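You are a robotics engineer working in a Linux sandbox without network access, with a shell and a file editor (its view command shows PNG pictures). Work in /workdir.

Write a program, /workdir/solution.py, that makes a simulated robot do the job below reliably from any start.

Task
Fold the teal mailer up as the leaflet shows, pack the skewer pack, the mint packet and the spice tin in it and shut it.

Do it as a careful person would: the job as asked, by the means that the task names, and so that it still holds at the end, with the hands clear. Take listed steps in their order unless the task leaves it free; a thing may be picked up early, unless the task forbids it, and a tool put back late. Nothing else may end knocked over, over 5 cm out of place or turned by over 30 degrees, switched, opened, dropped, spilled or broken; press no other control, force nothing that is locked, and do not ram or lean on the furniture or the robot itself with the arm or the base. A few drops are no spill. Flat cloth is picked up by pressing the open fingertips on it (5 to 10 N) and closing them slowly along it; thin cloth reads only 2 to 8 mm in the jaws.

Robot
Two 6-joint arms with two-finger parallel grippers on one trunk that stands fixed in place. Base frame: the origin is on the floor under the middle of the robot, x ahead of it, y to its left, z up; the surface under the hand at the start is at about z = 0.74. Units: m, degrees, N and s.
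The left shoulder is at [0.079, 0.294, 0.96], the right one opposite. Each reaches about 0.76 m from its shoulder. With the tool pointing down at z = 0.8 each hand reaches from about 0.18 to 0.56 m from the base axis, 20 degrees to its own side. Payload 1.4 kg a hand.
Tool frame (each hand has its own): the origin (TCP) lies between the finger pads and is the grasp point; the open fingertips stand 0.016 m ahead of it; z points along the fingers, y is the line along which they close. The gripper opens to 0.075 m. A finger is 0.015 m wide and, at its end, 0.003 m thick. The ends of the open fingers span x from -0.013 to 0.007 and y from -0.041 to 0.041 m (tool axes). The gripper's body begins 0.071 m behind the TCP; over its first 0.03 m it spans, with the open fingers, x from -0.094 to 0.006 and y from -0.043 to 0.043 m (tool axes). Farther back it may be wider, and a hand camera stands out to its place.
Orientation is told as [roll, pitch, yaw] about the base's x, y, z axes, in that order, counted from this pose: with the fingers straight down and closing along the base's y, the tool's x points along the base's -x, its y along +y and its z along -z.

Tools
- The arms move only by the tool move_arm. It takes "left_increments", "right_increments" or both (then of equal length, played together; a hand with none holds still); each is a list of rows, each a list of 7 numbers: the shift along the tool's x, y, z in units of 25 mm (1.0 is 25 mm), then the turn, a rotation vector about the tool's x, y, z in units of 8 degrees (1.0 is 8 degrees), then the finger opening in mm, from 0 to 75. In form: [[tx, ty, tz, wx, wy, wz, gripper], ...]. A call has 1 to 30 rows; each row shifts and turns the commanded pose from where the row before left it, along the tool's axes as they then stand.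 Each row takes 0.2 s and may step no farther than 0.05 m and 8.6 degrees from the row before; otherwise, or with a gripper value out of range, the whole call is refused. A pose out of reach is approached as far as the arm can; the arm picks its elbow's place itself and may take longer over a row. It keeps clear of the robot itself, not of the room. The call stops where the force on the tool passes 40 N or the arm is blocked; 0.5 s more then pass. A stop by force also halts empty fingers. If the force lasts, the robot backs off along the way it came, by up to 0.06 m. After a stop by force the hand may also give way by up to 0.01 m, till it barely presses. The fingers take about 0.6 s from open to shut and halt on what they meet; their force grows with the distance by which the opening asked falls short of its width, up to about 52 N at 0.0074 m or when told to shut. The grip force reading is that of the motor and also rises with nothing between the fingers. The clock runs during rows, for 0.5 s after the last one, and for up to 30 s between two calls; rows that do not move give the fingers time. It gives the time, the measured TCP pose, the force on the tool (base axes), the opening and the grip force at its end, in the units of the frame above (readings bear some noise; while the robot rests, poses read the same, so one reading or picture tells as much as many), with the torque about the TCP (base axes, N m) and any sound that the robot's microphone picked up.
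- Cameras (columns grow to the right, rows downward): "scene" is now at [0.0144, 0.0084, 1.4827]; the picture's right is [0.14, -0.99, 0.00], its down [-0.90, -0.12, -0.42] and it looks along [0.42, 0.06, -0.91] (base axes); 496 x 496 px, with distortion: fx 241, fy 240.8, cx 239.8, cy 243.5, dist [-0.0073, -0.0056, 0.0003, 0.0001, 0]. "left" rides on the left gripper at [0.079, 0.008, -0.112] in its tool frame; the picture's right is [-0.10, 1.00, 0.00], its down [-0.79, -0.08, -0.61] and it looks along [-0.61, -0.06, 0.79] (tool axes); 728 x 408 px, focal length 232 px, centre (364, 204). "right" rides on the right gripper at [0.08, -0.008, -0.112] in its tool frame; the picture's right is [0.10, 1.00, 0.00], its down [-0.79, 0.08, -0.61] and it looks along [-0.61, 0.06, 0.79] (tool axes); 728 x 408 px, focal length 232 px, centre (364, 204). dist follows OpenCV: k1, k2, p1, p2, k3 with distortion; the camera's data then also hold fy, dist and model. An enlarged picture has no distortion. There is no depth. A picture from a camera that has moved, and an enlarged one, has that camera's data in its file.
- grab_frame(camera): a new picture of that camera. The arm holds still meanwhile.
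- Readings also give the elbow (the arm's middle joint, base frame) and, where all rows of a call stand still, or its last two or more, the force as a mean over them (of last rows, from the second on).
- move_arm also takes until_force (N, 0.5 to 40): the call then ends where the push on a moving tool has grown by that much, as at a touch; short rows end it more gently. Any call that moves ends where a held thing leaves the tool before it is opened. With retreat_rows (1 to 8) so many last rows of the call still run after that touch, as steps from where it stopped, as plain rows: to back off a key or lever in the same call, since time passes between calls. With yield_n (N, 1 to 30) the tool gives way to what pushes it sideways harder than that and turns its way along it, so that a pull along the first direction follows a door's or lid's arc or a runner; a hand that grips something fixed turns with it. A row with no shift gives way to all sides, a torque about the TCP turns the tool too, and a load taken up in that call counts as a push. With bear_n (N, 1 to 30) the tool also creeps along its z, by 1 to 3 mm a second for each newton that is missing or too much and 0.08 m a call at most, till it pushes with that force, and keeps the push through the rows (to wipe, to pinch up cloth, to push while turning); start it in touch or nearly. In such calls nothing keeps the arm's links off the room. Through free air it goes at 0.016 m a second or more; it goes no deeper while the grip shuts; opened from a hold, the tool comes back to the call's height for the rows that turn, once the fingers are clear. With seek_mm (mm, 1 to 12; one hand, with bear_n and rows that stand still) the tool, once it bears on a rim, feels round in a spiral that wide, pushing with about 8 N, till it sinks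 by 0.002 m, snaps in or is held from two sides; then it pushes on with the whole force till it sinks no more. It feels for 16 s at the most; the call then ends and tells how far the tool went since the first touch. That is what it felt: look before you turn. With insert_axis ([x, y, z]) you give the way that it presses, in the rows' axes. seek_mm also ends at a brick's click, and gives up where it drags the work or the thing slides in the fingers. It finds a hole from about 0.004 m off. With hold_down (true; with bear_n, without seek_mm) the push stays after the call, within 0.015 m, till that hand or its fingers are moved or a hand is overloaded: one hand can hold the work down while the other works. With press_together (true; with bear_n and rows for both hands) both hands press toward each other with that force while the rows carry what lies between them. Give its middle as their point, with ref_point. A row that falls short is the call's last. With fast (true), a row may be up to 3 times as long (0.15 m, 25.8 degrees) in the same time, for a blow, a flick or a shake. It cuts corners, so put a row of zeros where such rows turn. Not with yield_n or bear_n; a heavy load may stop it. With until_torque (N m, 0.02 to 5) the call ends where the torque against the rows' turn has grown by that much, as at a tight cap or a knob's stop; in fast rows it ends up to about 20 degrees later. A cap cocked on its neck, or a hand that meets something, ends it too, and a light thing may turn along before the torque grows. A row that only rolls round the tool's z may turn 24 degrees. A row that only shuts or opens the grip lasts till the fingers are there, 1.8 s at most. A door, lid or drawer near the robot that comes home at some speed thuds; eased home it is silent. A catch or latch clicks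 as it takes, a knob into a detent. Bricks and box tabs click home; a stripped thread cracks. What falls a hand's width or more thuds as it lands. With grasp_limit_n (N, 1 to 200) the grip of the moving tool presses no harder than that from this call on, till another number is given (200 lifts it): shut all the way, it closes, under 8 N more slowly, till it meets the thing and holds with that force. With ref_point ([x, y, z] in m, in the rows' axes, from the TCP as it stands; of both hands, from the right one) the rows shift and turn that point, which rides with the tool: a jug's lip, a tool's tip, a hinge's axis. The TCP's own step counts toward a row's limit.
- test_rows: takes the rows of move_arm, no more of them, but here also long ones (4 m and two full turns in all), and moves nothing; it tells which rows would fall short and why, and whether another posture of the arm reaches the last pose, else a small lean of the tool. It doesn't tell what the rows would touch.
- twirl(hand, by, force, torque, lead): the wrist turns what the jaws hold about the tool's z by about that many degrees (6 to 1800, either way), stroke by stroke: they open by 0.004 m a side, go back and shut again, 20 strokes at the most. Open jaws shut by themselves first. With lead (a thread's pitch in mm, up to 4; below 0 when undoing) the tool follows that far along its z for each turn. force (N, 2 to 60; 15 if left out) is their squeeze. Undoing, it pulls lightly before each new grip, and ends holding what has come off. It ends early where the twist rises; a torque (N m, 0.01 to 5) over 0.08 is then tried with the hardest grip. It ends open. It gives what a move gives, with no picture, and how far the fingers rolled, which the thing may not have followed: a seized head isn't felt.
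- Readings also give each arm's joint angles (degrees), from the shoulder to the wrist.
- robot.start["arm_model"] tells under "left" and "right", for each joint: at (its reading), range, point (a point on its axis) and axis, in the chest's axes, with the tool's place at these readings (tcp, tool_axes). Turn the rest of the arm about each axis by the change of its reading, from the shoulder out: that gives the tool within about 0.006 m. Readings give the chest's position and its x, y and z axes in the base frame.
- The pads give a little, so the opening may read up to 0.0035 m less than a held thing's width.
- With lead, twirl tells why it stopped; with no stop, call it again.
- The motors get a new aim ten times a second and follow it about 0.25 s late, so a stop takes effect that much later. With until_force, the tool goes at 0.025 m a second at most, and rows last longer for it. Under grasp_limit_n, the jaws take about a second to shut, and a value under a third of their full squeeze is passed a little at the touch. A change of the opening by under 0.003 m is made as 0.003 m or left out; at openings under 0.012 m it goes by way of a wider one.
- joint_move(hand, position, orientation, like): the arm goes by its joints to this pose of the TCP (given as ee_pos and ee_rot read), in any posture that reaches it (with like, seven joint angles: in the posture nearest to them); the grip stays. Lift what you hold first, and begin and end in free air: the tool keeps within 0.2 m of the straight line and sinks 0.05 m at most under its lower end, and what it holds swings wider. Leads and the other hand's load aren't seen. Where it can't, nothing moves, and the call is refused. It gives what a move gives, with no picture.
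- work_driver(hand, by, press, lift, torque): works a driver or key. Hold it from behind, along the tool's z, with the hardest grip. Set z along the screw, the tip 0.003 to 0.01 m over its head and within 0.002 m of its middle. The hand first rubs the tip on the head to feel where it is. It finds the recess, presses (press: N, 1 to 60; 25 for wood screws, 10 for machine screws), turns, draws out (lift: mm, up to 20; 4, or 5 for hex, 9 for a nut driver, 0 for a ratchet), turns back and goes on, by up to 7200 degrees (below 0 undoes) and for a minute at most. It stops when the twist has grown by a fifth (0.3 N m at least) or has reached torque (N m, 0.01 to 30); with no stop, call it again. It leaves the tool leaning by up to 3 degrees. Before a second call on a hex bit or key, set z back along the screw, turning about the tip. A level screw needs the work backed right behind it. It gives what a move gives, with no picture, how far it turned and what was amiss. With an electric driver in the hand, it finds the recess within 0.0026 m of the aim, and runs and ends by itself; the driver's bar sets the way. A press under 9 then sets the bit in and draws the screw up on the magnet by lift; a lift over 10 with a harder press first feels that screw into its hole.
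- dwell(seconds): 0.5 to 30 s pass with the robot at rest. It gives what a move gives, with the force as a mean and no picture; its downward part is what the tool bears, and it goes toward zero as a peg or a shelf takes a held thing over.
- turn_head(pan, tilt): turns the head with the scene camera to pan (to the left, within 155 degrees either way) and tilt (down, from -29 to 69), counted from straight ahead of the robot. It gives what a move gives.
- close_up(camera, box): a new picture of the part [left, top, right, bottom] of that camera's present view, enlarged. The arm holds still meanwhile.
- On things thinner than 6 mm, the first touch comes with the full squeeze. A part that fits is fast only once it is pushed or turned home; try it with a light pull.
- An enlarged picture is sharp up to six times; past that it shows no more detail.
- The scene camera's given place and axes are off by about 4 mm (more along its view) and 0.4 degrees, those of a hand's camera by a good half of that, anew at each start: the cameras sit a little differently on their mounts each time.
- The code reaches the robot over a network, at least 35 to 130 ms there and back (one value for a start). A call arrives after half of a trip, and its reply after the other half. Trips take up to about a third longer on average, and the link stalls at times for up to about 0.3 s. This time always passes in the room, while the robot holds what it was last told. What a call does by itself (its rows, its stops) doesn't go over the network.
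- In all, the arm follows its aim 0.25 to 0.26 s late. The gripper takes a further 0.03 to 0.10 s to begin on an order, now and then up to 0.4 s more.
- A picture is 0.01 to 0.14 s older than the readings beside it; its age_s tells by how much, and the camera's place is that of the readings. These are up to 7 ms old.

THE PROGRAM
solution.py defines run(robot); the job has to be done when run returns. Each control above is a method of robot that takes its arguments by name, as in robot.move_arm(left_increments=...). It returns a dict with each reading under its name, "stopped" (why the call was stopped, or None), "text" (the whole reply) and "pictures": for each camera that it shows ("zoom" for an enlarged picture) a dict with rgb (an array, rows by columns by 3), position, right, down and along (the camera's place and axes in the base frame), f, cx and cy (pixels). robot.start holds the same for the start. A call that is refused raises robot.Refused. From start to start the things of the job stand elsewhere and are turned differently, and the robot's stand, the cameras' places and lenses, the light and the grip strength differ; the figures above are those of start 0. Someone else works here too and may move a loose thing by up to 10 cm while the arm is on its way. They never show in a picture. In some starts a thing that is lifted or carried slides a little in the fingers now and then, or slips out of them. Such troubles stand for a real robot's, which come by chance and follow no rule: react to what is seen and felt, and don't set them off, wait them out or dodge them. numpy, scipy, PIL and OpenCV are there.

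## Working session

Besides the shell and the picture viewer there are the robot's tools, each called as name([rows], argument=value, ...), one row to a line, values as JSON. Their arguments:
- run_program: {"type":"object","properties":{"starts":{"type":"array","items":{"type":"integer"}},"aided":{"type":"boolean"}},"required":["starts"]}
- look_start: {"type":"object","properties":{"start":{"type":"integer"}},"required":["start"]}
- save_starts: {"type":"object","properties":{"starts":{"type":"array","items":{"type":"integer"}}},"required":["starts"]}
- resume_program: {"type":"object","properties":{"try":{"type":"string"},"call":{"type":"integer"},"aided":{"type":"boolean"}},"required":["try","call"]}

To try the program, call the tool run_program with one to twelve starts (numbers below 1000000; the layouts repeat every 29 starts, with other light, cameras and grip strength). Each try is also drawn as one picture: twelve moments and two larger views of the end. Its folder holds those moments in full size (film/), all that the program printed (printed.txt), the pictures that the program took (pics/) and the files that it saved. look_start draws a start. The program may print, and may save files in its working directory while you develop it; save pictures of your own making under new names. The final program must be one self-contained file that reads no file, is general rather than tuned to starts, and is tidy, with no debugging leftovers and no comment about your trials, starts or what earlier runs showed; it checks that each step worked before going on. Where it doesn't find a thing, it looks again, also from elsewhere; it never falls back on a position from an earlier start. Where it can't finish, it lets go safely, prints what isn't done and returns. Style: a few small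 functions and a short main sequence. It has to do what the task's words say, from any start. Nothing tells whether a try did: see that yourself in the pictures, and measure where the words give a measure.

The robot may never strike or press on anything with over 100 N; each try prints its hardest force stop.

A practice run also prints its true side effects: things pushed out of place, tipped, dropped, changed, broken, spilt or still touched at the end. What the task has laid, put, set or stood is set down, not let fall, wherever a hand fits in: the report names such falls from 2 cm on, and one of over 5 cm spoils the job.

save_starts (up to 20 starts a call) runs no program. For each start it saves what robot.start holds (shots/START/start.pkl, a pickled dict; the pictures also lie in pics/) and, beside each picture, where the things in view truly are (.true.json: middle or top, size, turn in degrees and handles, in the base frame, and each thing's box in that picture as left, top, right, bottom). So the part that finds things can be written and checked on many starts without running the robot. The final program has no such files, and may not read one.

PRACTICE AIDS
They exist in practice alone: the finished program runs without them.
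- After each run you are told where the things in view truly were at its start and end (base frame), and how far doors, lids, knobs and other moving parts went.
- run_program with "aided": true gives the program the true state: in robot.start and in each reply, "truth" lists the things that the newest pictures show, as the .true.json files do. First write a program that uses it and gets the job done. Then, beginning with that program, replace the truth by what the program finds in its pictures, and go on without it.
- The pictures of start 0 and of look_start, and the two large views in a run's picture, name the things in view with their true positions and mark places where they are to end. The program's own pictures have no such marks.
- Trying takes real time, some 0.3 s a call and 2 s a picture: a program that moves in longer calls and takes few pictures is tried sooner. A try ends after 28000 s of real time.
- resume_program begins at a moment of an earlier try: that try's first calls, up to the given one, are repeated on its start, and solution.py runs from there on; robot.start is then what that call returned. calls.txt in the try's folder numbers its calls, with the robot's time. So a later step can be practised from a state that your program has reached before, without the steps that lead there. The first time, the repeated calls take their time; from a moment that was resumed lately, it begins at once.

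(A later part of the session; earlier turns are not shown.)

run_program(starts=[198,188,182,194,190,183,178,193,174,199,177,175])

```text
start 198: the program ran to its end; ended at 1325 s after 871 calls; force stops 1, the hardest at 40 N; side effects: none; picture: runs/113_start198/film.png
truly, at the start (base frame, m): teal mailer middle [0.553, -0.102, 0.741], turned 64.0 degrees; skewer pack middle [0.492, -0.446, 0.748], turned 2.0 degrees; teal mailer inside top [0.55, -0.1, 0.743], turned 64.0 degrees; mint packet middle [0.609, 0.277, 0.748], turned 82.0 degrees; spice tin middle [0.461, 0.35, 0.748], turned -156.0 degrees; teal mailer tuck flap middle [0.297, 0.021, 0.741], turned to -0.0 degrees (shut 90.0, open 0.0); teal mailer right lid wing middle [0.431, 0.089, 0.741], turned to 0.0 degrees (shut 90.0, open 0.0); teal mailer lid middle [0.38, -0.019, 0.741], turned to -0.0 degrees (shut 90.0, open 0.0); teal mailer right back ear middle [0.522, 0.055, 0.741], turned to 0.0 degrees (shut 90.0, open 0.0); teal mailer back wall middle [0.466, -0.06, 0.741], turned to -0.0 degrees (shut 90.0, open 0.0); teal mailer left lid wing middle [0.328, -0.125, 0.741], turned to 0.0 degrees (shut 90.0, open 0.0); teal mailer left inner wall middle [0.46, -0.297, 0.741], turned to 0.0 degrees (shut 90.0, open 0.0); teal mailer left wall top middle [0.477, -0.262, 0.741], turned to 0.0 degrees (shut 90.0, open 0.0); teal mailer left back ear middle [0.412, -0.175, 0.741], turned to 0.0 degrees (shut 90.0, open 0.0); teal mailer right outer wall middle [0.614, 0.024, 0.741], turned to 0.0 degrees (shut 90.0, open 0.0); teal mailer right wall top middle [0.63, 0.059, 0.741], turned to 0.0 degrees (shut 90.0, open 0.0)
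truly, at the end (base frame, m): teal mailer middle [0.423, -0.001, 0.741], turned -93.0 degrees; skewer pack middle [0.421, -0.004, 0.751], turned 79.0 degrees; teal mailer inside top [0.427, -0.001, 0.743], turned -93.0 degrees; mint packet middle [0.424, -0.002, 0.767], turned 97.0 degrees
truly, parts that move: teal mailer tuck flap turns from 90 (shut) to 0 (open) degrees: -0 at the start, -0 to 133.9 on the way, 88.5 at the end; teal mailer right lid wing turns from 90 (shut) to 0 (open) degrees: 0 at the start, 0 to 150.7 on the way, 89.2 at the end; teal mailer lid turns from 90 (shut) to 0 (open) degrees: -0 at the start, -7.9 to 91.1 on the way, 91.1 at the end; teal mailer right back ear turns from 90 (shut) to 0 (open) degrees: 0 at the start, -18.6 to 155.3 on the way, 89.6 at the end; teal mailer back wall turns from 90 (shut) to 0 (open) degrees: -0 at the start, -0.1 to 144.4 on the way, 91.1 at the end; teal mailer left lid wing turns from 90 (shut) to 0 (open) degrees: 0 at the start, 0 to 155.5 on the way, 90.4 at the end; teal mailer left inner wall turns from 90 (shut) to 0 (open) degrees: 0 at the start, 0 to 109.5 on the way, 98.4 at the end; teal mailer left wall top turns from 90 (shut) to 0 (open) degrees: 0 at the start, 0 to 89.3 on the way, 80.9 at the end
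the spice tin has slipped
the spice tin is not in the mailer
The mailer is folded, packed and shut.

start 188: the program ran to its end; ended at 1395 s after 860 calls; force stops 0; side effects: none; picture: runs/113_start188/film.png
truly, at the start (base frame, m): teal mailer middle [0.544, 0.289, 0.741], turned 144.0 degrees; skewer pack middle [0.434, -0.202, 0.748], turned 96.0 degrees; teal mailer inside top [0.541, 0.286, 0.743], turned 144.0 degrees; mint packet middle [0.662, 0.565, 0.748], turned 73.0 degrees; spice tin middle [0.466, 0.577, 0.748], turned -54.0 degrees; teal mailer right inner wall middle [0.37, 0.417, 0.741], turned to 0.0 degrees (shut 90.0, open 0.0); teal mailer right wall top middle [0.401, 0.395, 0.741], turned to 0.0 degrees (shut 90.0, open 0.0); teal mailer tuck flap middle [0.375, 0.06, 0.741], turned to -0.0 degrees (shut 90.0, open 0.0); teal mailer right outer wall middle [0.432, 0.372, 0.741], turned to 0.0 degrees (shut 90.0, open 0.0); teal mailer right back ear middle [0.384, 0.288, 0.741], turned to 0.0 degrees (shut 90.0, open 0.0); teal mailer right front ear middle [0.498, 0.442, 0.741], turned to -0.0 degrees (shut 90.0, open 0.0); teal mailer right lid wing middle [0.334, 0.204, 0.741], turned to 0.0 degrees (shut 90.0, open 0.0); teal mailer lid middle [0.43, 0.134, 0.741], turned to -0.0 degrees (shut 90.0, open 0.0); teal mailer left lid wing middle [0.525, 0.064, 0.741], turned to 0.0 degrees (shut 90.0, open 0.0); teal mailer back wall middle [0.486, 0.211, 0.741], turned to -0.0 degrees (shut 90.0, open 0.0); teal mailer front wall middle [0.601, 0.367, 0.741], turned to 0.0 degrees (shut 90.0, open 0.0)
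truly, at the end (base frame, m): teal mailer middle [0.423, -0.009, 0.741], turned -90.0 degrees; skewer pack middle [0.421, -0.005, 0.751], turned 81.0 degrees; teal mailer inside top [0.427, -0.009, 0.743], turned -90.0 degrees
truly, parts that move: teal mailer right inner wall turns from 90 (shut) to 0 (open) degrees: 0 at the start, 0 to 136.8 on the way, 98.1 at the end; teal mailer right wall top turns from 90 (shut) to 0 (open) degrees: 0 at the start, -0.1 to 82.3 on the way, 81.3 at the end; teal mailer tuck flap turns from 90 (shut) to 0 (open) degrees: -0 at the start, -0.1 to 139.9 on the way, 88.4 at the end; teal mailer right outer wall turns from 90 (shut) to 0 (open) degrees: 0 at the start, 0 to 90.5 on the way, 89.7 at the end; teal mailer right back ear turns from 90 (shut) to 0 (open) degrees: 0 at the start, -21.9 to 157.6 on the way, 89.6 at the end; teal mailer right front ear turns from 90 (shut) to 0 (open) degrees: -0 at the start, -11 to 158.7 on the way, 89.6 at the end; teal mailer right lid wing turns from 90 (shut) to 0 (open) degrees: 0 at the start, 0 to 155.6 on the way, 92.2 at the end; teal mailer lid turns from 90 (shut) to 0 (open) degrees: -0 at the start, -10.1 to 91.2 on the way, 91.1 at the end
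The mailer is folded, packed and shut.

start 182: the program ran to its end; ended at 1233 s after 788 calls; force stops 0; side effects: none; picture: runs/113_start182/film.png
truly, at the start (base frame, m): teal mailer middle [0.453, -0.005, 0.741], turned 149.0 degrees; skewer pack middle [0.468, -0.474, 0.748], turned -124.0 degrees; teal mailer inside top [0.451, -0.009, 0.743], turned 149.0 degrees; mint packet middle [0.613, 0.247, 0.748], turned 177.0 degrees; spice tin middle [0.495, 0.312, 0.748], turned -79.0 degrees; teal mailer right lid wing middle [0.251, -0.108, 0.741], turned to 0.0 degrees (shut 90.0, open 0.0); teal mailer lid middle [0.353, -0.169, 0.741], turned to -0.0 degrees (shut 90.0, open 0.0); teal mailer back wall middle [0.402, -0.088, 0.741], turned to -0.0 degrees (shut 90.0, open 0.0); teal mailer right back ear middle [0.294, -0.02, 0.741], turned to 0.0 degrees (shut 90.0, open 0.0); teal mailer right wall top middle [0.302, 0.088, 0.741], turned to -0.0 degrees (shut 90.0, open 0.0); teal mailer right inner wall middle [0.269, 0.108, 0.741], turned to -0.0 degrees (shut 90.0, open 0.0); teal mailer tuck flap middle [0.305, -0.248, 0.741], turned to -0.0 degrees (shut 90.0, open 0.0); teal mailer right outer wall middle [0.335, 0.067, 0.741], turned to -0.0 degrees (shut 90.0, open 0.0); teal mailer right front ear middle [0.394, 0.143, 0.741], turned to -0.0 degrees (shut 90.0, open 0.0); teal mailer left lid wing middle [0.454, -0.231, 0.741], turned to 0.0 degrees (shut 90.0, open 0.0); teal mailer left back ear middle [0.512, -0.153, 0.741], turned to 0.0 degrees (shut 90.0, open 0.0)
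truly, at the end (base frame, m): teal mailer middle [0.43, -0.021, 0.741], turned -90.0 degrees; skewer pack middle [0.43, -0.024, 0.751], turned -98.0 degrees; teal mailer inside top [0.434, -0.021, 0.743], turned -90.0 degrees; mint packet middle [0.432, -0.022, 0.767], turned 100.0 degrees
truly, parts that move: teal mailer right lid wing turns from 90 (shut) to 0 (open) degrees: 0 at the start, 0 to 158.2 on the way, 89.2 at the end; teal mailer lid turns from 90 (shut) to 0 (open) degrees: -0 at the start, -10.7 to 91.2 on the way, 91.1 at the end; teal mailer back wall turns from 90 (shut) to 0 (open) degrees: -0 at the start, -0 to 145.5 on the way, 91.1 at the end; teal mailer right back ear turns from 90 (shut) to 0 (open) degrees: 0 at the start, -21.2 to 155.5 on the way, 89.6 at the end; teal mailer right wall top turns from 90 (shut) to 0 (open) degrees: -0 at the start, -0.1 to 99.7 on the way, 84.7 at the end; teal mailer right inner wall turns from 90 (shut) to 0 (open) degrees: -0 at the start, -0 to 109.9 on the way, 94.7 at the end; teal mailer tuck flap turns from 90 (shut) to 0 (open) degrees: -0 at the start, -0 to 139.9 on the way, 88.5 at the end; teal mailer right outer wall turns from 90 (shut) to 0 (open) degrees: -0 at the start, -0 to 90.4 on the way, 89.6 at the end
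The mailer is folded, packed and shut.

start 194: the program ran to its end; ended at 381 s after 315 calls; force stops 0; side effects: none; picture: runs/113_start194/film.png
truly, at the start (base frame, m): teal mailer middle [0.445, 0.09, 0.741], turned 33.0 degrees; skewer pack middle [0.363, -0.249, 0.748], turned -176.0 degrees; teal mailer inside top [0.442, 0.094, 0.743], turned 33.0 degrees; mint packet middle [0.613, 0.369, 0.748], turned -121.0 degrees; spice tin middle [0.453, 0.491, 0.748], turned -149.0 degrees; teal mailer left inner wall middle [0.262, -0.026, 0.741], turned to 0.0 degrees (shut 90.0, open 0.0); teal mailer left wall top middle [0.295, -0.005, 0.741], turned to 0.0 degrees (shut 90.0, open 0.0); teal mailer left outer wall middle [0.327, 0.015, 0.741], turned to 0.0 degrees (shut 90.0, open 0.0); teal mailer left front ear middle [0.388, -0.059, 0.741], turned to -0.0 degrees (shut 90.0, open 0.0); teal mailer left back ear middle [0.286, 0.102, 0.741], turned to 0.0 degrees (shut 90.0, open 0.0); teal mailer left lid wing middle [0.241, 0.189, 0.741], turned to 0.0 degrees (shut 90.0, open 0.0); teal mailer front wall middle [0.497, 0.009, 0.741], turned to 0.0 degrees (shut 90.0, open 0.0); teal mailer back wall middle [0.392, 0.172, 0.741], turned to -0.0 degrees (shut 90.0, open 0.0); teal mailer tuck flap middle [0.292, 0.33, 0.741], turned to -0.0 degrees (shut 90.0, open 0.0); teal mailer lid middle [0.341, 0.252, 0.741], turned to -0.0 degrees (shut 90.0, open 0.0); teal mailer right lid wing middle [0.441, 0.317, 0.741], turned to 0.0 degrees (shut 90.0, open 0.0)
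truly, at the end (base frame, m): teal mailer middle [0.445, 0.09, 0.741], turned 33.0 degrees; skewer pack middle [0.373, -0.372, 0.748], turned -176.0 degrees; teal mailer inside top [0.442, 0.094, 0.743], turned 33.0 degrees; mint packet middle [0.53, 0.435, 0.748], turned -120.0 degrees; spice tin middle [0.438, 0.509, 0.748], turned -148.0 degrees; teal mailer tuck flap middle [0.292, 0.33, 0.741], turned to -0.0 degrees (shut 90.0, open 0.0); teal mailer lid middle [0.341, 0.252, 0.741], turned to -0.0 degrees (shut 90.0, open 0.0); teal mailer left lid wing middle [0.241, 0.189, 0.741], turned to 0.0 degrees (shut 90.0, open 0.0); teal mailer right lid wing middle [0.441, 0.317, 0.741], turned to 0.0 degrees (shut 90.0, open 0.0)
truly, parts that move: teal mailer left inner wall turns from 90 (shut) to 0 (open) degrees: 0 at the start, 0 to 0 on the way, 0 at the end; teal mailer left wall top turns from 90 (shut) to 0 (open) degrees: 0 at the start, 0 to 0 on the way, 0 at the end; teal mailer left outer wall turns from 90 (shut) to 0 (open) degrees: 0 at the start, 0 to 0 on the way, 0 at the end; teal mailer left front ear turns from 90 (shut) to 0 (open) degrees: -0 at the start, -0 to -0 on the way, -0 at the end; teal mailer left back ear turns from 90 (shut) to 0 (open) degrees: 0 at the start, 0 to 0 on the way, 0 at the end; teal mailer left lid wing turns from 90 (shut) to 0 (open) degrees: 0 at the start, 0 to 0 on the way, 0 at the end; teal mailer front wall turns from 90 (shut) to 0 (open) degrees: 0 at the start, 0 to 0 on the way, 0 at the end; teal mailer back wall turns from 90 (shut) to 0 (open) degrees: -0 at the start, -0 to -0 on the way, -0 at the end
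the arm stopped: left hand out of reach, approached as far as the arm can
the arm stopped: left hand out of reach, approached as far as the arm can
the arm stopped: left hand out of reach, approached as far as the arm can
the arm stopped: left hand out of reach, approached as far as the arm can
the arm stopped: left hand out of reach, approached as far as the arm can
Not done: make room, fold the front wall, fold the back wall, centre the mailer, fold the left ears, fold the right ears, square the walls up, lock the left wall, lock the right wall, pack the skewer pack, pack the mint packet, pack the spice tin, fold the tuck flap, fold the left wing, fold the right wing, shut the lid

start 190: the program ran to its end; ended at 1341 s after 842 calls; force stops 0; side effects: none; picture: runs/113_start190/film.png
truly, at the start (base frame, m): teal mailer middle [0.472, -0.024, 0.741], turned 42.0 degrees; skewer pack middle [0.516, -0.322, 0.748], turned -108.0 degrees; teal mailer inside top [0.469, -0.021, 0.743], turned 42.0 degrees; mint packet middle [0.367, 0.411, 0.748], turned 164.0 degrees; spice tin middle [0.514, 0.338, 0.748], turned -128.0 degrees; teal mailer left wall top middle [0.34, -0.144, 0.741], turned to 0.0 degrees (shut 90.0, open 0.0); teal mailer left back ear middle [0.313, -0.039, 0.741], turned to 0.0 degrees (shut 90.0, open 0.0); teal mailer left outer wall middle [0.369, -0.117, 0.741], turned to 0.0 degrees (shut 90.0, open 0.0); teal mailer left inner wall middle [0.312, -0.169, 0.741], turned to 0.0 degrees (shut 90.0, open 0.0); teal mailer left lid wing middle [0.254, 0.039, 0.741], turned to 0.0 degrees (shut 90.0, open 0.0); teal mailer left front ear middle [0.442, -0.18, 0.741], turned to -0.0 degrees (shut 90.0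, open 0.0); teal mailer back wall middle [0.406, 0.048, 0.741], turned to -0.0 degrees (shut 90.0, open 0.0); teal mailer lid middle [0.342, 0.119, 0.741], turned to -0.0 degrees (shut 90.0, open 0.0); teal mailer front wall middle [0.537, -0.095, 0.741], turned to 0.0 degrees (shut 90.0, open 0.0); teal mailer tuck flap middle [0.28, 0.186, 0.741], turned to -0.0 degrees (shut 90.0, open 0.0); teal mailer right back ear middle [0.501, 0.133, 0.741], turned to 0.0 degrees (shut 90.0, open 0.0)
truly, at the end (base frame, m): teal mailer middle [0.428, 0.013, 0.741], turned -91.0 degrees; skewer pack middle [0.426, 0.01, 0.751], turned -100.0 degrees; teal mailer inside top [0.432, 0.013, 0.743], turned -91.0 degrees
truly, parts that move: teal mailer left wall top turns from 90 (shut) to 0 (open) degrees: 0 at the start, 0 to 91.3 on the way, 80.5 at the end; teal mailer left back ear turns from 90 (shut) to 0 (open) degrees: 0 at the start, -20 to 156.1 on the way, 89.6 at the end; teal mailer left outer wall turns from 90 (shut) to 0 (open) degrees: 0 at the start, 0 to 90.8 on the way, 89.7 at the end; teal mailer left inner wall turns from 90 (shut) to 0 (open) degrees: 0 at the start, -0.1 to 111.5 on the way, 98.8 at the end; teal mailer left lid wing turns from 90 (shut) to 0 (open) degrees: 0 at the start, 0 to 147.8 on the way, 89.2 at the end; teal mailer left front ear turns from 90 (shut) to 0 (open) degrees: -0 at the start, -8.4 to 155.5 on the way, 89.6 at the end; teal mailer back wall turns from 90 (shut) to 0 (open) degrees: -0 at the start, -0 to 145 on the way, 91.1 at the end; teal mailer lid turns from 90 (shut) to 0 (open) degrees: -0 at the start, -8.6 to 91.1 on the way, 91.1 at the end
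The mailer is folded, packed and shut.

start 183: the program ran to its end; ended at 1347 s after 875 calls; force stops 0; side effects: none; picture: runs/113_start183/film.png
truly, at the start (base frame, m): teal mailer middle [0.476, 0.097, 0.741], turned -56.0 degrees; skewer pack middle [0.321, -0.259, 0.748], turned -145.0 degrees; teal mailer inside top [0.479, 0.099, 0.743], turned -56.0 degrees; mint packet middle [0.425, 0.354, 0.748], turned 98.0 degrees; spice tin middle [0.381, 0.456, 0.748], turned 173.0 degrees; teal mailer front wall middle [0.396, 0.042, 0.741], turned to 0.0 degrees (shut 90.0, open 0.0); teal mailer left inner wall middle [0.354, 0.275, 0.741], turned to 0.0 degrees (shut 90.0, open 0.0); teal mailer left wall top middle [0.376, 0.244, 0.741], turned to 0.0 degrees (shut 90.0, open 0.0); teal mailer left outer wall middle [0.398, 0.212, 0.741], turned to 0.0 degrees (shut 90.0, open 0.0); teal mailer left front ear middle [0.325, 0.148, 0.741], turned to -0.0 degrees (shut 90.0, open 0.0); teal mailer right front ear middle [0.468, -0.063, 0.741], turned to 0.0 degrees (shut 90.0, open 0.0); teal mailer left back ear middle [0.483, 0.256, 0.741], turned to 0.0 degrees (shut 90.0, open 0.0); teal mailer left lid wing middle [0.569, 0.303, 0.741], turned to 0.0 degrees (shut 90.0, open 0.0); teal mailer right outer wall middle [0.554, -0.018, 0.741], turned to 0.0 degrees (shut 90.0, open 0.0); teal mailer back wall middle [0.556, 0.151, 0.741], turned to 0.0 degrees (shut 90.0, open 0.0); teal mailer right wall top middle [0.576, -0.051, 0.741], turned to 0.0 degrees (shut 90.0, open 0.0)
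truly, at the end (base frame, m): teal mailer middle [0.418, -0.01, 0.741], turned -90.0 degrees; skewer pack middle [0.416, -0.013, 0.751], turned -99.0 degrees; teal mailer inside top [0.422, -0.01, 0.743], turned -90.0 degrees
truly, parts that move: teal mailer front wall turns from 90 (shut) to 0 (open) degrees: 0 at the start, -0.1 to 141.4 on the way, 89.3 at the end; teal mailer left inner wall turns from 90 (shut) to 0 (open) degrees: 0 at the start, 0 to 108.9 on the way, 98.5 at the end; teal mailer left wall top turns from 90 (shut) to 0 (open) degrees: 0 at the start, 0 to 92.6 on the way, 80.8 at the end; teal mailer left outer wall turns from 90 (shut) to 0 (open) degrees: 0 at the start, -0.1 to 90.6 on the way, 89.7 at the end; teal mailer left front ear turns from 90 (shut) to 0 (open) degrees: -0 at the start, -10.6 to 148.9 on the way, 89.6 at the end; teal mailer right front ear turns from 90 (shut) to 0 (open) degrees: 0 at the start, -10.6 to 156.6 on the way, 89.5 at the end; teal mailer left back ear turns from 90 (shut) to 0 (open) degrees: 0 at the start, -21.8 to 154.6 on the way, 89.6 at the end; teal mailer left lid wing turns from 90 (shut) to 0 (open) degrees: 0 at the start, 0 to 153.5 on the way, 89.2 at the end
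an ear has not stayed in
The mailer is folded, packed and shut.

start 178: the program ran to its end; ended at 1153 s after 768 calls; force stops 1, the hardest at 40 N; side effects: none; picture: runs/113_start178/film.png
truly, at the start (base frame, m): teal mailer middle [0.422, 0.166, 0.741], turned -91.0 degrees; skewer pack middle [0.426, -0.286, 0.748], turned 159.0 degrees; teal mailer inside top [0.426, 0.166, 0.743], turned -91.0 degrees; mint packet middle [0.247, 0.558, 0.748], turned -118.0 degrees; spice tin middle [0.267, 0.382, 0.748], turned -159.0 degrees; teal mailer right front ear middle [0.325, 0.039, 0.741], turned to -0.0 degrees (shut 90.0, open 0.0); teal mailer left front ear middle [0.328, 0.294, 0.741], turned to -0.0 degrees (shut 90.0, open 0.0); teal mailer left wall top middle [0.424, 0.344, 0.741], turned to 0.0 degrees (shut 90.0, open 0.0); teal mailer left inner wall middle [0.424, 0.382, 0.741], turned to 0.0 degrees (shut 90.0, open 0.0); teal mailer left outer wall middle [0.423, 0.305, 0.741], turned to 0.0 degrees (shut 90.0, open 0.0); teal mailer right outer wall middle [0.421, 0.027, 0.741], turned to 0.0 degrees (shut 90.0, open 0.0); teal mailer right wall top middle [0.421, -0.012, 0.741], turned to 0.0 degrees (shut 90.0, open 0.0); teal mailer front wall middle [0.325, 0.167, 0.741], turned to 0.0 degrees (shut 90.0, open 0.0); teal mailer right inner wall middle [0.42, -0.05, 0.741], turned to 0.0 degrees (shut 90.0, open 0.0); teal mailer left back ear middle [0.519, 0.293, 0.741], turned to 0.0 degrees (shut 90.0, open 0.0); teal mailer right back ear middle [0.517, 0.037, 0.741], turned to 0.0 degrees (shut 90.0, open 0.0)
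truly, at the end (base frame, m): teal mailer middle [0.425, 0.011, 0.741], turned -91.0 degrees; skewer pack middle [0.426, 0.006, 0.751], turned -100.0 degrees; teal mailer inside top [0.429, 0.011, 0.743], turned -91.0 degrees
truly, parts that move: teal mailer right front ear turns from 90 (shut) to 0 (open) degrees: -0 at the start, -6.7 to 156.6 on the way, 89.5 at the end; teal mailer left front ear turns from 90 (shut) to 0 (open) degrees: -0 at the start, -7.5 to 158.2 on the way, 89.6 at the end; teal mailer left wall top turns from 90 (shut) to 0 (open) degrees: 0 at the start, 0 to 79.7 on the way, 79.1 at the end; teal mailer left inner wall turns from 90 (shut) to 0 (open) degrees: 0 at the start, 0 to 117.1 on the way, 100.2 at the end; teal mailer left outer wall turns from 90 (shut) to 0 (open) degrees: 0 at the start, -1.1 to 91.3 on the way, 89.7 at the end; teal mailer right outer wall turns from 90 (shut) to 0 (open) degrees: 0 at the start, 0 to 90.4 on the way, 89.6 at the end; teal mailer right wall top turns from 90 (shut) to 0 (open) degrees: 0 at the start, -0.2 to 99.5 on the way, 92.8 at the end; teal mailer front wall turns from 90 (shut) to 0 (open) degrees: 0 at the start, 0 to 139.9 on the way, 89.3 at the end
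The mailer is folded, packed and shut.

start 193: the program ran to its end; ended at 1236 s after 801 calls; force stops 1, the hardest at 40 N; side effects: none; picture: runs/113_start193/film.png
truly, at the start (base frame, m): teal mailer middle [0.341, 0.009, 0.741], turned -105.0 degrees; skewer pack middle [0.365, -0.492, 0.748], turned -23.0 degrees; teal mailer inside top [0.345, 0.008, 0.743], turned -105.0 degrees; mint packet middle [0.313, 0.397, 0.748], turned 26.0 degrees; spice tin middle [0.238, 0.261, 0.748], turned 14.0 degrees; teal mailer right outer wall middle [0.306, -0.126, 0.741], turned to 0.0 degrees (shut 90.0, open 0.0); teal mailer right wall top middle [0.296, -0.163, 0.741], turned to 0.0 degrees (shut 90.0, open 0.0); teal mailer right back ear middle [0.401, -0.139, 0.741], turned to 0.0 degrees (shut 90.0, open 0.0); teal mailer right inner wall middle [0.286, -0.2, 0.741], turned to 0.0 degrees (shut 90.0, open 0.0); teal mailer right front ear middle [0.216, -0.091, 0.741], turned to -0.0 degrees (shut 90.0, open 0.0); teal mailer back wall middle [0.435, -0.016, 0.741], turned to -0.0 degrees (shut 90.0, open 0.0); teal mailer front wall middle [0.247, 0.033, 0.741], turned to 0.0 degrees (shut 90.0, open 0.0); teal mailer right lid wing middle [0.497, -0.155, 0.741], turned to 0.0 degrees (shut 90.0, open 0.0); teal mailer left front ear middle [0.281, 0.156, 0.741], turned to -0.0 degrees (shut 90.0, open 0.0); teal mailer left wall top middle [0.386, 0.181, 0.741], turned to 0.0 degrees (shut 90.0, open 0.0); teal mailer left outer wall middle [0.376, 0.143, 0.741], turned to 0.0 degrees (shut 90.0, open 0.0)
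truly, at the end (base frame, m): teal mailer middle [0.405, -0.006, 0.741], turned -92.0 degrees; skewer pack middle [0.407, -0.009, 0.751], turned 81.0 degrees; teal mailer inside top [0.409, -0.006, 0.743], turned -92.0 degrees; linen caddy middle [0.405, 0.785, 0.76], turned -90.0 degrees
truly, parts that move: teal mailer right outer wall turns from 90 (shut) to 0 (open) degrees: 0 at the start, 0 to 90.4 on the way, 89.6 at the end; teal mailer right wall top turns from 90 (shut) to 0 (open) degrees: 0 at the start, -0.1 to 99.8 on the way, 83.4 at the end; teal mailer right back ear turns from 90 (shut) to 0 (open) degrees: 0 at the start, -17.1 to 155.1 on the way, 89.6 at the end; teal mailer right inner wall turns from 90 (shut) to 0 (open) degrees: 0 at the start, 0 to 110.1 on the way, 95.9 at the end; teal mailer right front ear turns from 90 (shut) to 0 (open) degrees: -0 at the start, -12.6 to 160.1 on the way, 89.6 at the end; teal mailer back wall turns from 90 (shut) to 0 (open) degrees: -0 at the start, -0 to 143.8 on the way, 91 at the end; teal mailer front wall turns from 90 (shut) to 0 (open) degrees: 0 at the start, 0 to 142.3 on the way, 89.4 at the end; teal mailer right lid wing turns from 90 (shut) to 0 (open) degrees: 0 at the start, 0 to 157.3 on the way, 89.2 at the end
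the skewer pack does not lie in the middle
The mailer is folded, packed and shut.

start 174: the program ran to its end; ended at 1172 s after 752 calls; force stops 0; side effects: none; picture: runs/113_start174/film.png
truly, at the start (base frame, m): teal mailer middle [0.424, 0.016, 0.741], turned -90.0 degrees; skewer pack middle [0.3, -0.295, 0.748], turned -112.0 degrees; teal mailer inside top [0.428, 0.016, 0.743], turned -90.0 degrees; mint packet middle [0.284, 0.262, 0.748], turned -157.0 degrees; spice tin middle [0.229, 0.411, 0.748], turned -64.0 degrees; teal mailer left inner wall middle [0.425, 0.232, 0.741], turned to 0.0 degrees (shut 90.0, open 0.0); teal mailer front wall middle [0.327, 0.017, 0.741], turned to 0.0 degrees (shut 90.0, open 0.0); teal mailer left wall top middle [0.425, 0.194, 0.741], turned to 0.0 degrees (shut 90.0, open 0.0); teal mailer right front ear middle [0.327, -0.111, 0.741], turned to -0.0 degrees (shut 90.0, open 0.0); teal mailer left front ear middle [0.329, 0.144, 0.741], turned to -0.0 degrees (shut 90.0, open 0.0); teal mailer left outer wall middle [0.425, 0.155, 0.741], turned to 0.0 degrees (shut 90.0, open 0.0); teal mailer right outer wall middle [0.423, -0.123, 0.741], turned to 0.0 degrees (shut 90.0, open 0.0); teal mailer left back ear middle [0.52, 0.143, 0.741], turned to 0.0 degrees (shut 90.0, open 0.0); teal mailer right wall top middle [0.423, -0.162, 0.741], turned to 0.0 degrees (shut 90.0, open 0.0); teal mailer right inner wall middle [0.422, -0.2, 0.741], turned to 0.0 degrees (shut 90.0, open 0.0); teal mailer back wall middle [0.521, 0.015, 0.741], turned to -0.0 degrees (shut 90.0, open 0.0)
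truly, at the end (base frame, m): teal mailer middle [0.434, -0.012, 0.741], turned -90.0 degrees; skewer pack middle [0.433, -0.018, 0.751], turned -98.0 degrees; teal mailer inside top [0.438, -0.012, 0.743], turned -90.0 degrees; linen caddy middle [0.405, 0.785, 0.76], turned -90.0 degrees
truly, parts that move: teal mailer left inner wall turns from 90 (shut) to 0 (open) degrees: 0 at the start, 0 to 112 on the way, 90.3 at the end; teal mailer front wall turns from 90 (shut) to 0 (open) degrees: 0 at the start, 0 to 141 on the way, 89.3 at the end; teal mailer left wall top turns from 90 (shut) to 0 (open) degrees: 0 at the start, 0 to 90.3 on the way, 89.1 at the end; teal mailer right front ear turns from 90 (shut) to 0 (open) degrees: -0 at the start, -9.9 to 155.1 on the way, 89.5 at the end; teal mailer left front ear turns from 90 (shut) to 0 (open) degrees: -0 at the start, -9.9 to 158.4 on the way, 89.5 at the end; teal mailer left outer wall turns from 90 (shut) to 0 (open) degrees: 0 at the start, 0 to 90.8 on the way, 89.6 at the end; teal mailer right outer wall turns from 90 (shut) to 0 (open) degrees: 0 at the start, 0 to 90.4 on the way, 89.6 at the end; teal mailer left back ear turns from 90 (shut) to 0 (open) degrees: 0 at the start, -17.5 to 156.3 on the way, 89.6 at the end
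The mailer is folded, packed and shut.

start 199: the program ran to its end; ended at 1370 s after 918 calls; force stops 0; side effects: none; picture: runs/113_start199/film.png
truly, at the start (base frame, m): teal mailer middle [0.48, 0.075, 0.741], turned 123.0 degrees; skewer pack middle [0.446, -0.396, 0.748], turned -17.0 degrees; teal mailer inside top [0.476, 0.073, 0.743], turned 123.0 degrees; mint packet middle [0.581, 0.426, 0.748], turned -100.0 degrees; spice tin middle [0.466, 0.423, 0.748], turned -10.0 degrees; teal mailer tuck flap middle [0.243, -0.082, 0.741], turned to -0.0 degrees (shut 90.0, open 0.0); teal mailer lid middle [0.319, -0.031, 0.741], turned to -0.0 degrees (shut 90.0, open 0.0); teal mailer left lid wing middle [0.384, -0.13, 0.741], turned to 0.0 degrees (shut 90.0, open 0.0); teal mailer right lid wing middle [0.254, 0.068, 0.741], turned to 0.0 degrees (shut 90.0, open 0.0); teal mailer back wall middle [0.399, 0.021, 0.741], turned to -0.0 degrees (shut 90.0, open 0.0); teal mailer left back ear middle [0.47, -0.084, 0.741], turned to 0.0 degrees (shut 90.0, open 0.0); teal mailer right back ear middle [0.33, 0.129, 0.741], turned to 0.0 degrees (shut 90.0, open 0.0); teal mailer left outer wall middle [0.556, -0.041, 0.741], turned to 0.0 degrees (shut 90.0, open 0.0); teal mailer right outer wall middle [0.403, 0.191, 0.741], turned to 0.0 degrees (shut 90.0, open 0.0); teal mailer left wall top middle [0.578, -0.074, 0.741], turned to 0.0 degrees (shut 90.0, open 0.0); teal mailer right inner wall middle [0.361, 0.255, 0.741], turned to 0.0 degrees (shut 90.0, open 0.0)
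truly, at the end (base frame, m): teal mailer middle [0.414, -0.003, 0.741], turned -92.0 degrees; skewer pack middle [0.411, -0.005, 0.751], turned 80.0 degrees; teal mailer inside top [0.418, -0.003, 0.743], turned -92.0 degrees
truly, parts that move: teal mailer tuck flap turns from 90 (shut) to 0 (open) degrees: -0 at the start, -0 to 138.3 on the way, 88.5 at the end; teal mailer lid turns from 90 (shut) to 0 (open) degrees: -0 at the start, -9.6 to 91.2 on the way, 91.1 at the end; teal mailer left lid wing turns from 90 (shut) to 0 (open) degrees: 0 at the start, 0 to 149.9 on the way, 89.2 at the end; teal mailer right lid wing turns from 90 (shut) to 0 (open) degrees: 0 at the start, 0 to 157.9 on the way, 89.5 at the end; teal mailer back wall turns from 90 (shut) to 0 (open) degrees: -0 at the start, -0.1 to 144.7 on the way, 91.1 at the end; teal mailer left back ear turns from 90 (shut) to 0 (open) degrees: 0 at the start, -19.2 to 155.1 on the way, 89.6 at the end; teal mailer right back ear turns from 90 (shut) to 0 (open) degrees: 0 at the start, -19.2 to 159.1 on the way, 89.6 at the end; teal mailer left outer wall turns from 90 (shut) to 0 (open) degrees: 0 at the start, -3.2 to 90.5 on the way, 89.6 at the end
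an ear has not stayed in
The mailer is folded, packed and shut.

start 177: the program ran to its end; ended at 1152 s after 711 calls; force stops 0; side effects: none; picture: runs/113_start177/film.png
truly, at the start (base frame, m): teal mailer middle [0.454, 0.123, 0.741], turned -147.0 degrees; skewer pack middle [0.453, -0.275, 0.748], turned 40.0 degrees; teal mailer inside top [0.456, 0.12, 0.743], turned -147.0 degrees; mint packet middle [0.371, 0.418, 0.748], turned -121.0 degrees; spice tin middle [0.523, 0.49, 0.748], turned 145.0 degrees; teal mailer right inner wall middle [0.273, 0.005, 0.741], turned to -0.0 degrees (shut 90.0, open 0.0); teal mailer right wall top middle [0.305, 0.026, 0.741], turned to -0.0 degrees (shut 90.0, open 0.0); teal mailer right outer wall middle [0.337, 0.047, 0.741], turned to -0.0 degrees (shut 90.0, open 0.0); teal mailer front wall middle [0.4, 0.204, 0.741], turned to 0.0 degrees (shut 90.0, open 0.0); teal mailer right back ear middle [0.4, -0.027, 0.741], turned to 0.0 degrees (shut 90.0, open 0.0); teal mailer right front ear middle [0.294, 0.133, 0.741], turned to -0.0 degrees (shut 90.0, open 0.0); teal mailer left front ear middle [0.508, 0.273, 0.741], turned to -0.0 degrees (shut 90.0, open 0.0); teal mailer right lid wing middle [0.46, -0.103, 0.741], turned to 0.0 degrees (shut 90.0, open 0.0); teal mailer back wall middle [0.507, 0.042, 0.741], turned to -0.0 degrees (shut 90.0, open 0.0); teal mailer left outer wall middle [0.57, 0.2, 0.741], turned to 0.0 degrees (shut 90.0, open 0.0); teal mailer left wall top middle [0.602, 0.221, 0.741], turned to 0.0 degrees (shut 90.0, open 0.0)
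truly, at the end (base frame, m): teal mailer middle [0.441, -0.004, 0.741], turned -89.0 degrees; skewer pack middle [0.439, 0.0, 0.751], turned 83.0 degrees; teal mailer inside top [0.445, -0.004, 0.743], turned -89.0 degrees
truly, parts that move: teal mailer right inner wall turns from 90 (shut) to 0 (open) degrees: -0 at the start, -0 to 102.3 on the way, 95.2 at the end; teal mailer right wall top turns from 90 (shut) to 0 (open) degrees: -0 at the start, -0.2 to 99.4 on the way, 84.2 at the end; teal mailer right outer wall turns from 90 (shut) to 0 (open) degrees: -0 at the start, -0 to 90.4 on the way, 89.6 at the end; teal mailer front wall turns from 90 (shut) to 0 (open) degrees: 0 at the start, 0 to 140.7 on the way, 89.3 at the end; teal mailer right back ear turns from 90 (shut) to 0 (open) degrees: 0 at the start, -19.4 to 159.3 on the way, 89.6 at the end; teal mailer right front ear turns from 90 (shut) to 0 (open) degrees: -0 at the start, -9.1 to 157.6 on the way, 89.6 at the end; teal mailer left front ear turns from 90 (shut) to 0 (open) degrees: -0 at the start, -9.1 to 155.8 on the way, 89.6 at the end; teal mailer right lid wing turns from 90 (shut) to 0 (open) degrees: 0 at the start, 0 to 148.3 on the way, 89.2 at the end
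The mailer is folded, packed and shut.

start 175: the program ran to its end; ended at 1168 s after 747 calls; force stops 2, the hardest at 40 N; side effects: none; picture: runs/113_start175/film.png
truly, at the start (base frame, m): teal mailer middle [0.425, -0.05, 0.741], turned -51.0 degrees; skewer pack middle [0.472, -0.346, 0.748], turned -76.0 degrees; teal mailer inside top [0.428, -0.047, 0.743], turned -51.0 degrees; mint packet middle [0.618, 0.282, 0.748], turned 119.0 degrees; spice tin middle [0.443, 0.344, 0.748], turned -146.0 degrees; teal mailer front wall middle [0.349, -0.11, 0.741], turned to 0.0 degrees (shut 90.0, open 0.0); teal mailer left front ear middle [0.271, -0.01, 0.741], turned to -0.0 degrees (shut 90.0, open 0.0); teal mailer left back ear middle [0.42, 0.109, 0.741], turned to 0.0 degrees (shut 90.0, open 0.0); teal mailer left lid wing middle [0.501, 0.163, 0.741], turned to 0.0 degrees (shut 90.0, open 0.0); teal mailer left inner wall middle [0.29, 0.119, 0.741], turned to 0.0 degrees (shut 90.0, open 0.0); teal mailer left outer wall middle [0.338, 0.059, 0.741], turned to 0.0 degrees (shut 90.0, open 0.0); teal mailer left wall top middle [0.314, 0.089, 0.741], turned to 0.0 degrees (shut 90.0, open 0.0); teal mailer right front ear middle [0.43, -0.209, 0.741], turned to -0.0 degrees (shut 90.0, open 0.0); teal mailer back wall middle [0.501, 0.011, 0.741], turned to -0.0 degrees (shut 90.0, open 0.0); teal mailer right outer wall middle [0.512, -0.158, 0.741], turned to 0.0 degrees (shut 90.0, open 0.0); teal mailer right wall top middle [0.536, -0.189, 0.741], turned to 0.0 degrees (shut 90.0, open 0.0)
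truly, at the end (base frame, m): teal mailer middle [0.433, -0.011, 0.741], turned -91.0 degrees; skewer pack middle [0.433, -0.009, 0.751], turned 80.0 degrees; teal mailer inside top [0.437, -0.011, 0.743], turned -91.0 degrees; mint packet middle [0.436, -0.009, 0.767], turned 104.0 degrees
truly, parts that move: teal mailer front wall turns from 90 (shut) to 0 (open) degrees: 0 at the start, -0.6 to 141 on the way, 89.3 at the end; teal mailer left front ear turns from 90 (shut) to 0 (open) degrees: -0 at the start, -9.8 to 156.4 on the way, 89.5 at the end; teal mailer left back ear turns from 90 (shut) to 0 (open) degrees: 0 at the start, -18.4 to 156.4 on the way, 89.6 at the end; teal mailer left lid wing turns from 90 (shut) to 0 (open) degrees: 0 at the start, 0 to 152.8 on the way, 89.7 at the end; teal mailer left inner wall turns from 90 (shut) to 0 (open) degrees: 0 at the start, 0 to 116.2 on the way, 94 at the end; teal mailer left outer wall turns from 90 (shut) to 0 (open) degrees: 0 at the start, 0 to 91 on the way, 89.6 at the end; teal mailer left wall top turns from 90 (shut) to 0 (open) degrees: 0 at the start, -0.1 to 90.7 on the way, 85.4 at the end; teal mailer right front ear turns from 90 (shut) to 0 (open) degrees: -0 at the start, -9.8 to 157.7 on the way, 89.6 at the end
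The mailer is folded, packed and shut.
```

```bash
cd /workdir; ls runs/113_start194 runs/113_start194/film | head -40; awk '{print substr($0,1,230)}' runs/113_start194/calls.txt | sed -n 95,200p
```

```text
runs/113_start194:
calls.txt
film
film.png
pics
printed.txt
solution.py

runs/113_start194/film:
00_0s.png
01_17s.png
02_35s.png
03_61s.png
04_87s.png
05_114s.png
06_135s.png
07_168s.png
08_208s.png
09_257s.png
10_306s.png
11_381s.png
95 141.8 s move_arm
96 142.9 s move_arm
97 144.1 s move_arm
98 149.5 s move_arm
99 149.7 s close_up
100 149.9 s close_up
101 150.1 s close_up
102 150.3 s close_up
103 150.6 s close_up
104 156.6 s move_arm
105 158.2 s move_arm
106 159.1 s move_arm
107 159.9 s move_arm
108 161.1 s move_arm
109 162.0 s joint_move
110 162.8 s joint_move
111 163.7 s move_arm
112 164.5 s joint_move
113 165.3 s joint_move
114 166.3 s move_arm
115 167.2 s joint_move
116 168.0 s joint_move
117 168.8 s move_arm
118 169.7 s joint_move
119 170.5 s joint_move
120 171.6 s move_arm
121 173.0 s move_arm
122 174.0 s move_arm
123 176.0 s move_arm
124 177.1 s move_arm
125 178.1 s move_arm
126 179.1 s move_arm
127 180.1 s move_arm
128 181.2 s move_arm
129 182.2 s move_arm
130 183.2 s move_arm
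131 184.3 s move_arm
132 185.7 s move_arm
133 186.9 s move_arm
134 188.4 s move_arm
135 189.4 s move_arm
136 194.2 s move_arm
137 195.6 s move_arm
138 195.7 s close_up
139 196.2 s close_up
140 196.4 s close_up
141 196.5 s close_up
142 196.7 s close_up
143 196.9 s close_up
144 197.1 s close_up
145 197.4 s close_up
146 197.6 s close_up
147 197.9 s close_up
148 198.1 s close_up
149 204.1 s move_arm
150 205.8 s move_arm
151 206.7 s move_arm
152 207.6 s move_arm
153 208.4 s move_arm
154 209.4 s move_arm
155 210.3 s joint_move
156 211.1 s joint_move
157 212.0 s move_arm
158 212.8 s joint_move
159 213.6 s joint_move
160 214.5 s move_arm
161 215.3 s joint_move
162 216.1 s joint_move
163 216.9 s move_arm
164 217.8 s joint_move
165 218.6 s joint_move
166 219.6 s move_arm
167 221.1 s move_arm
168 222.1 s move_arm
169 223.9 s move_arm
170 225.0 s move_arm
171 226.0 s move_arm
172 227.0 s move_arm
173 228.1 s move_arm
174 229.1 s move_arm
175 230.1 s move_arm
176 231.2 s move_arm
177 232.2 s move_arm
178 233.7 s move_arm
179 234.7 s move_arm
180 236.1 s move_arm
181 237.1 s move_arm
182 242.2 s move_arm
183 243.4 s move_arm
184 243.6 s close_up
185 244.1 s close_up
186 244.2 s close_up
187 244.3 s close_up
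188 244.5 s close_up
189 244.7 s close_up
190 244.9 s close_up
191 245.1 s close_up
192 245.4 s close_up
193 245.6 s close_up
194 245.8 s close_up
195 251.8 s move_arm
196 253.4 s move_arm
197 254.3 s move_arm
198 255.1 s move_arm
199 255.9 s move_arm
200 256.9 s move_arm
```

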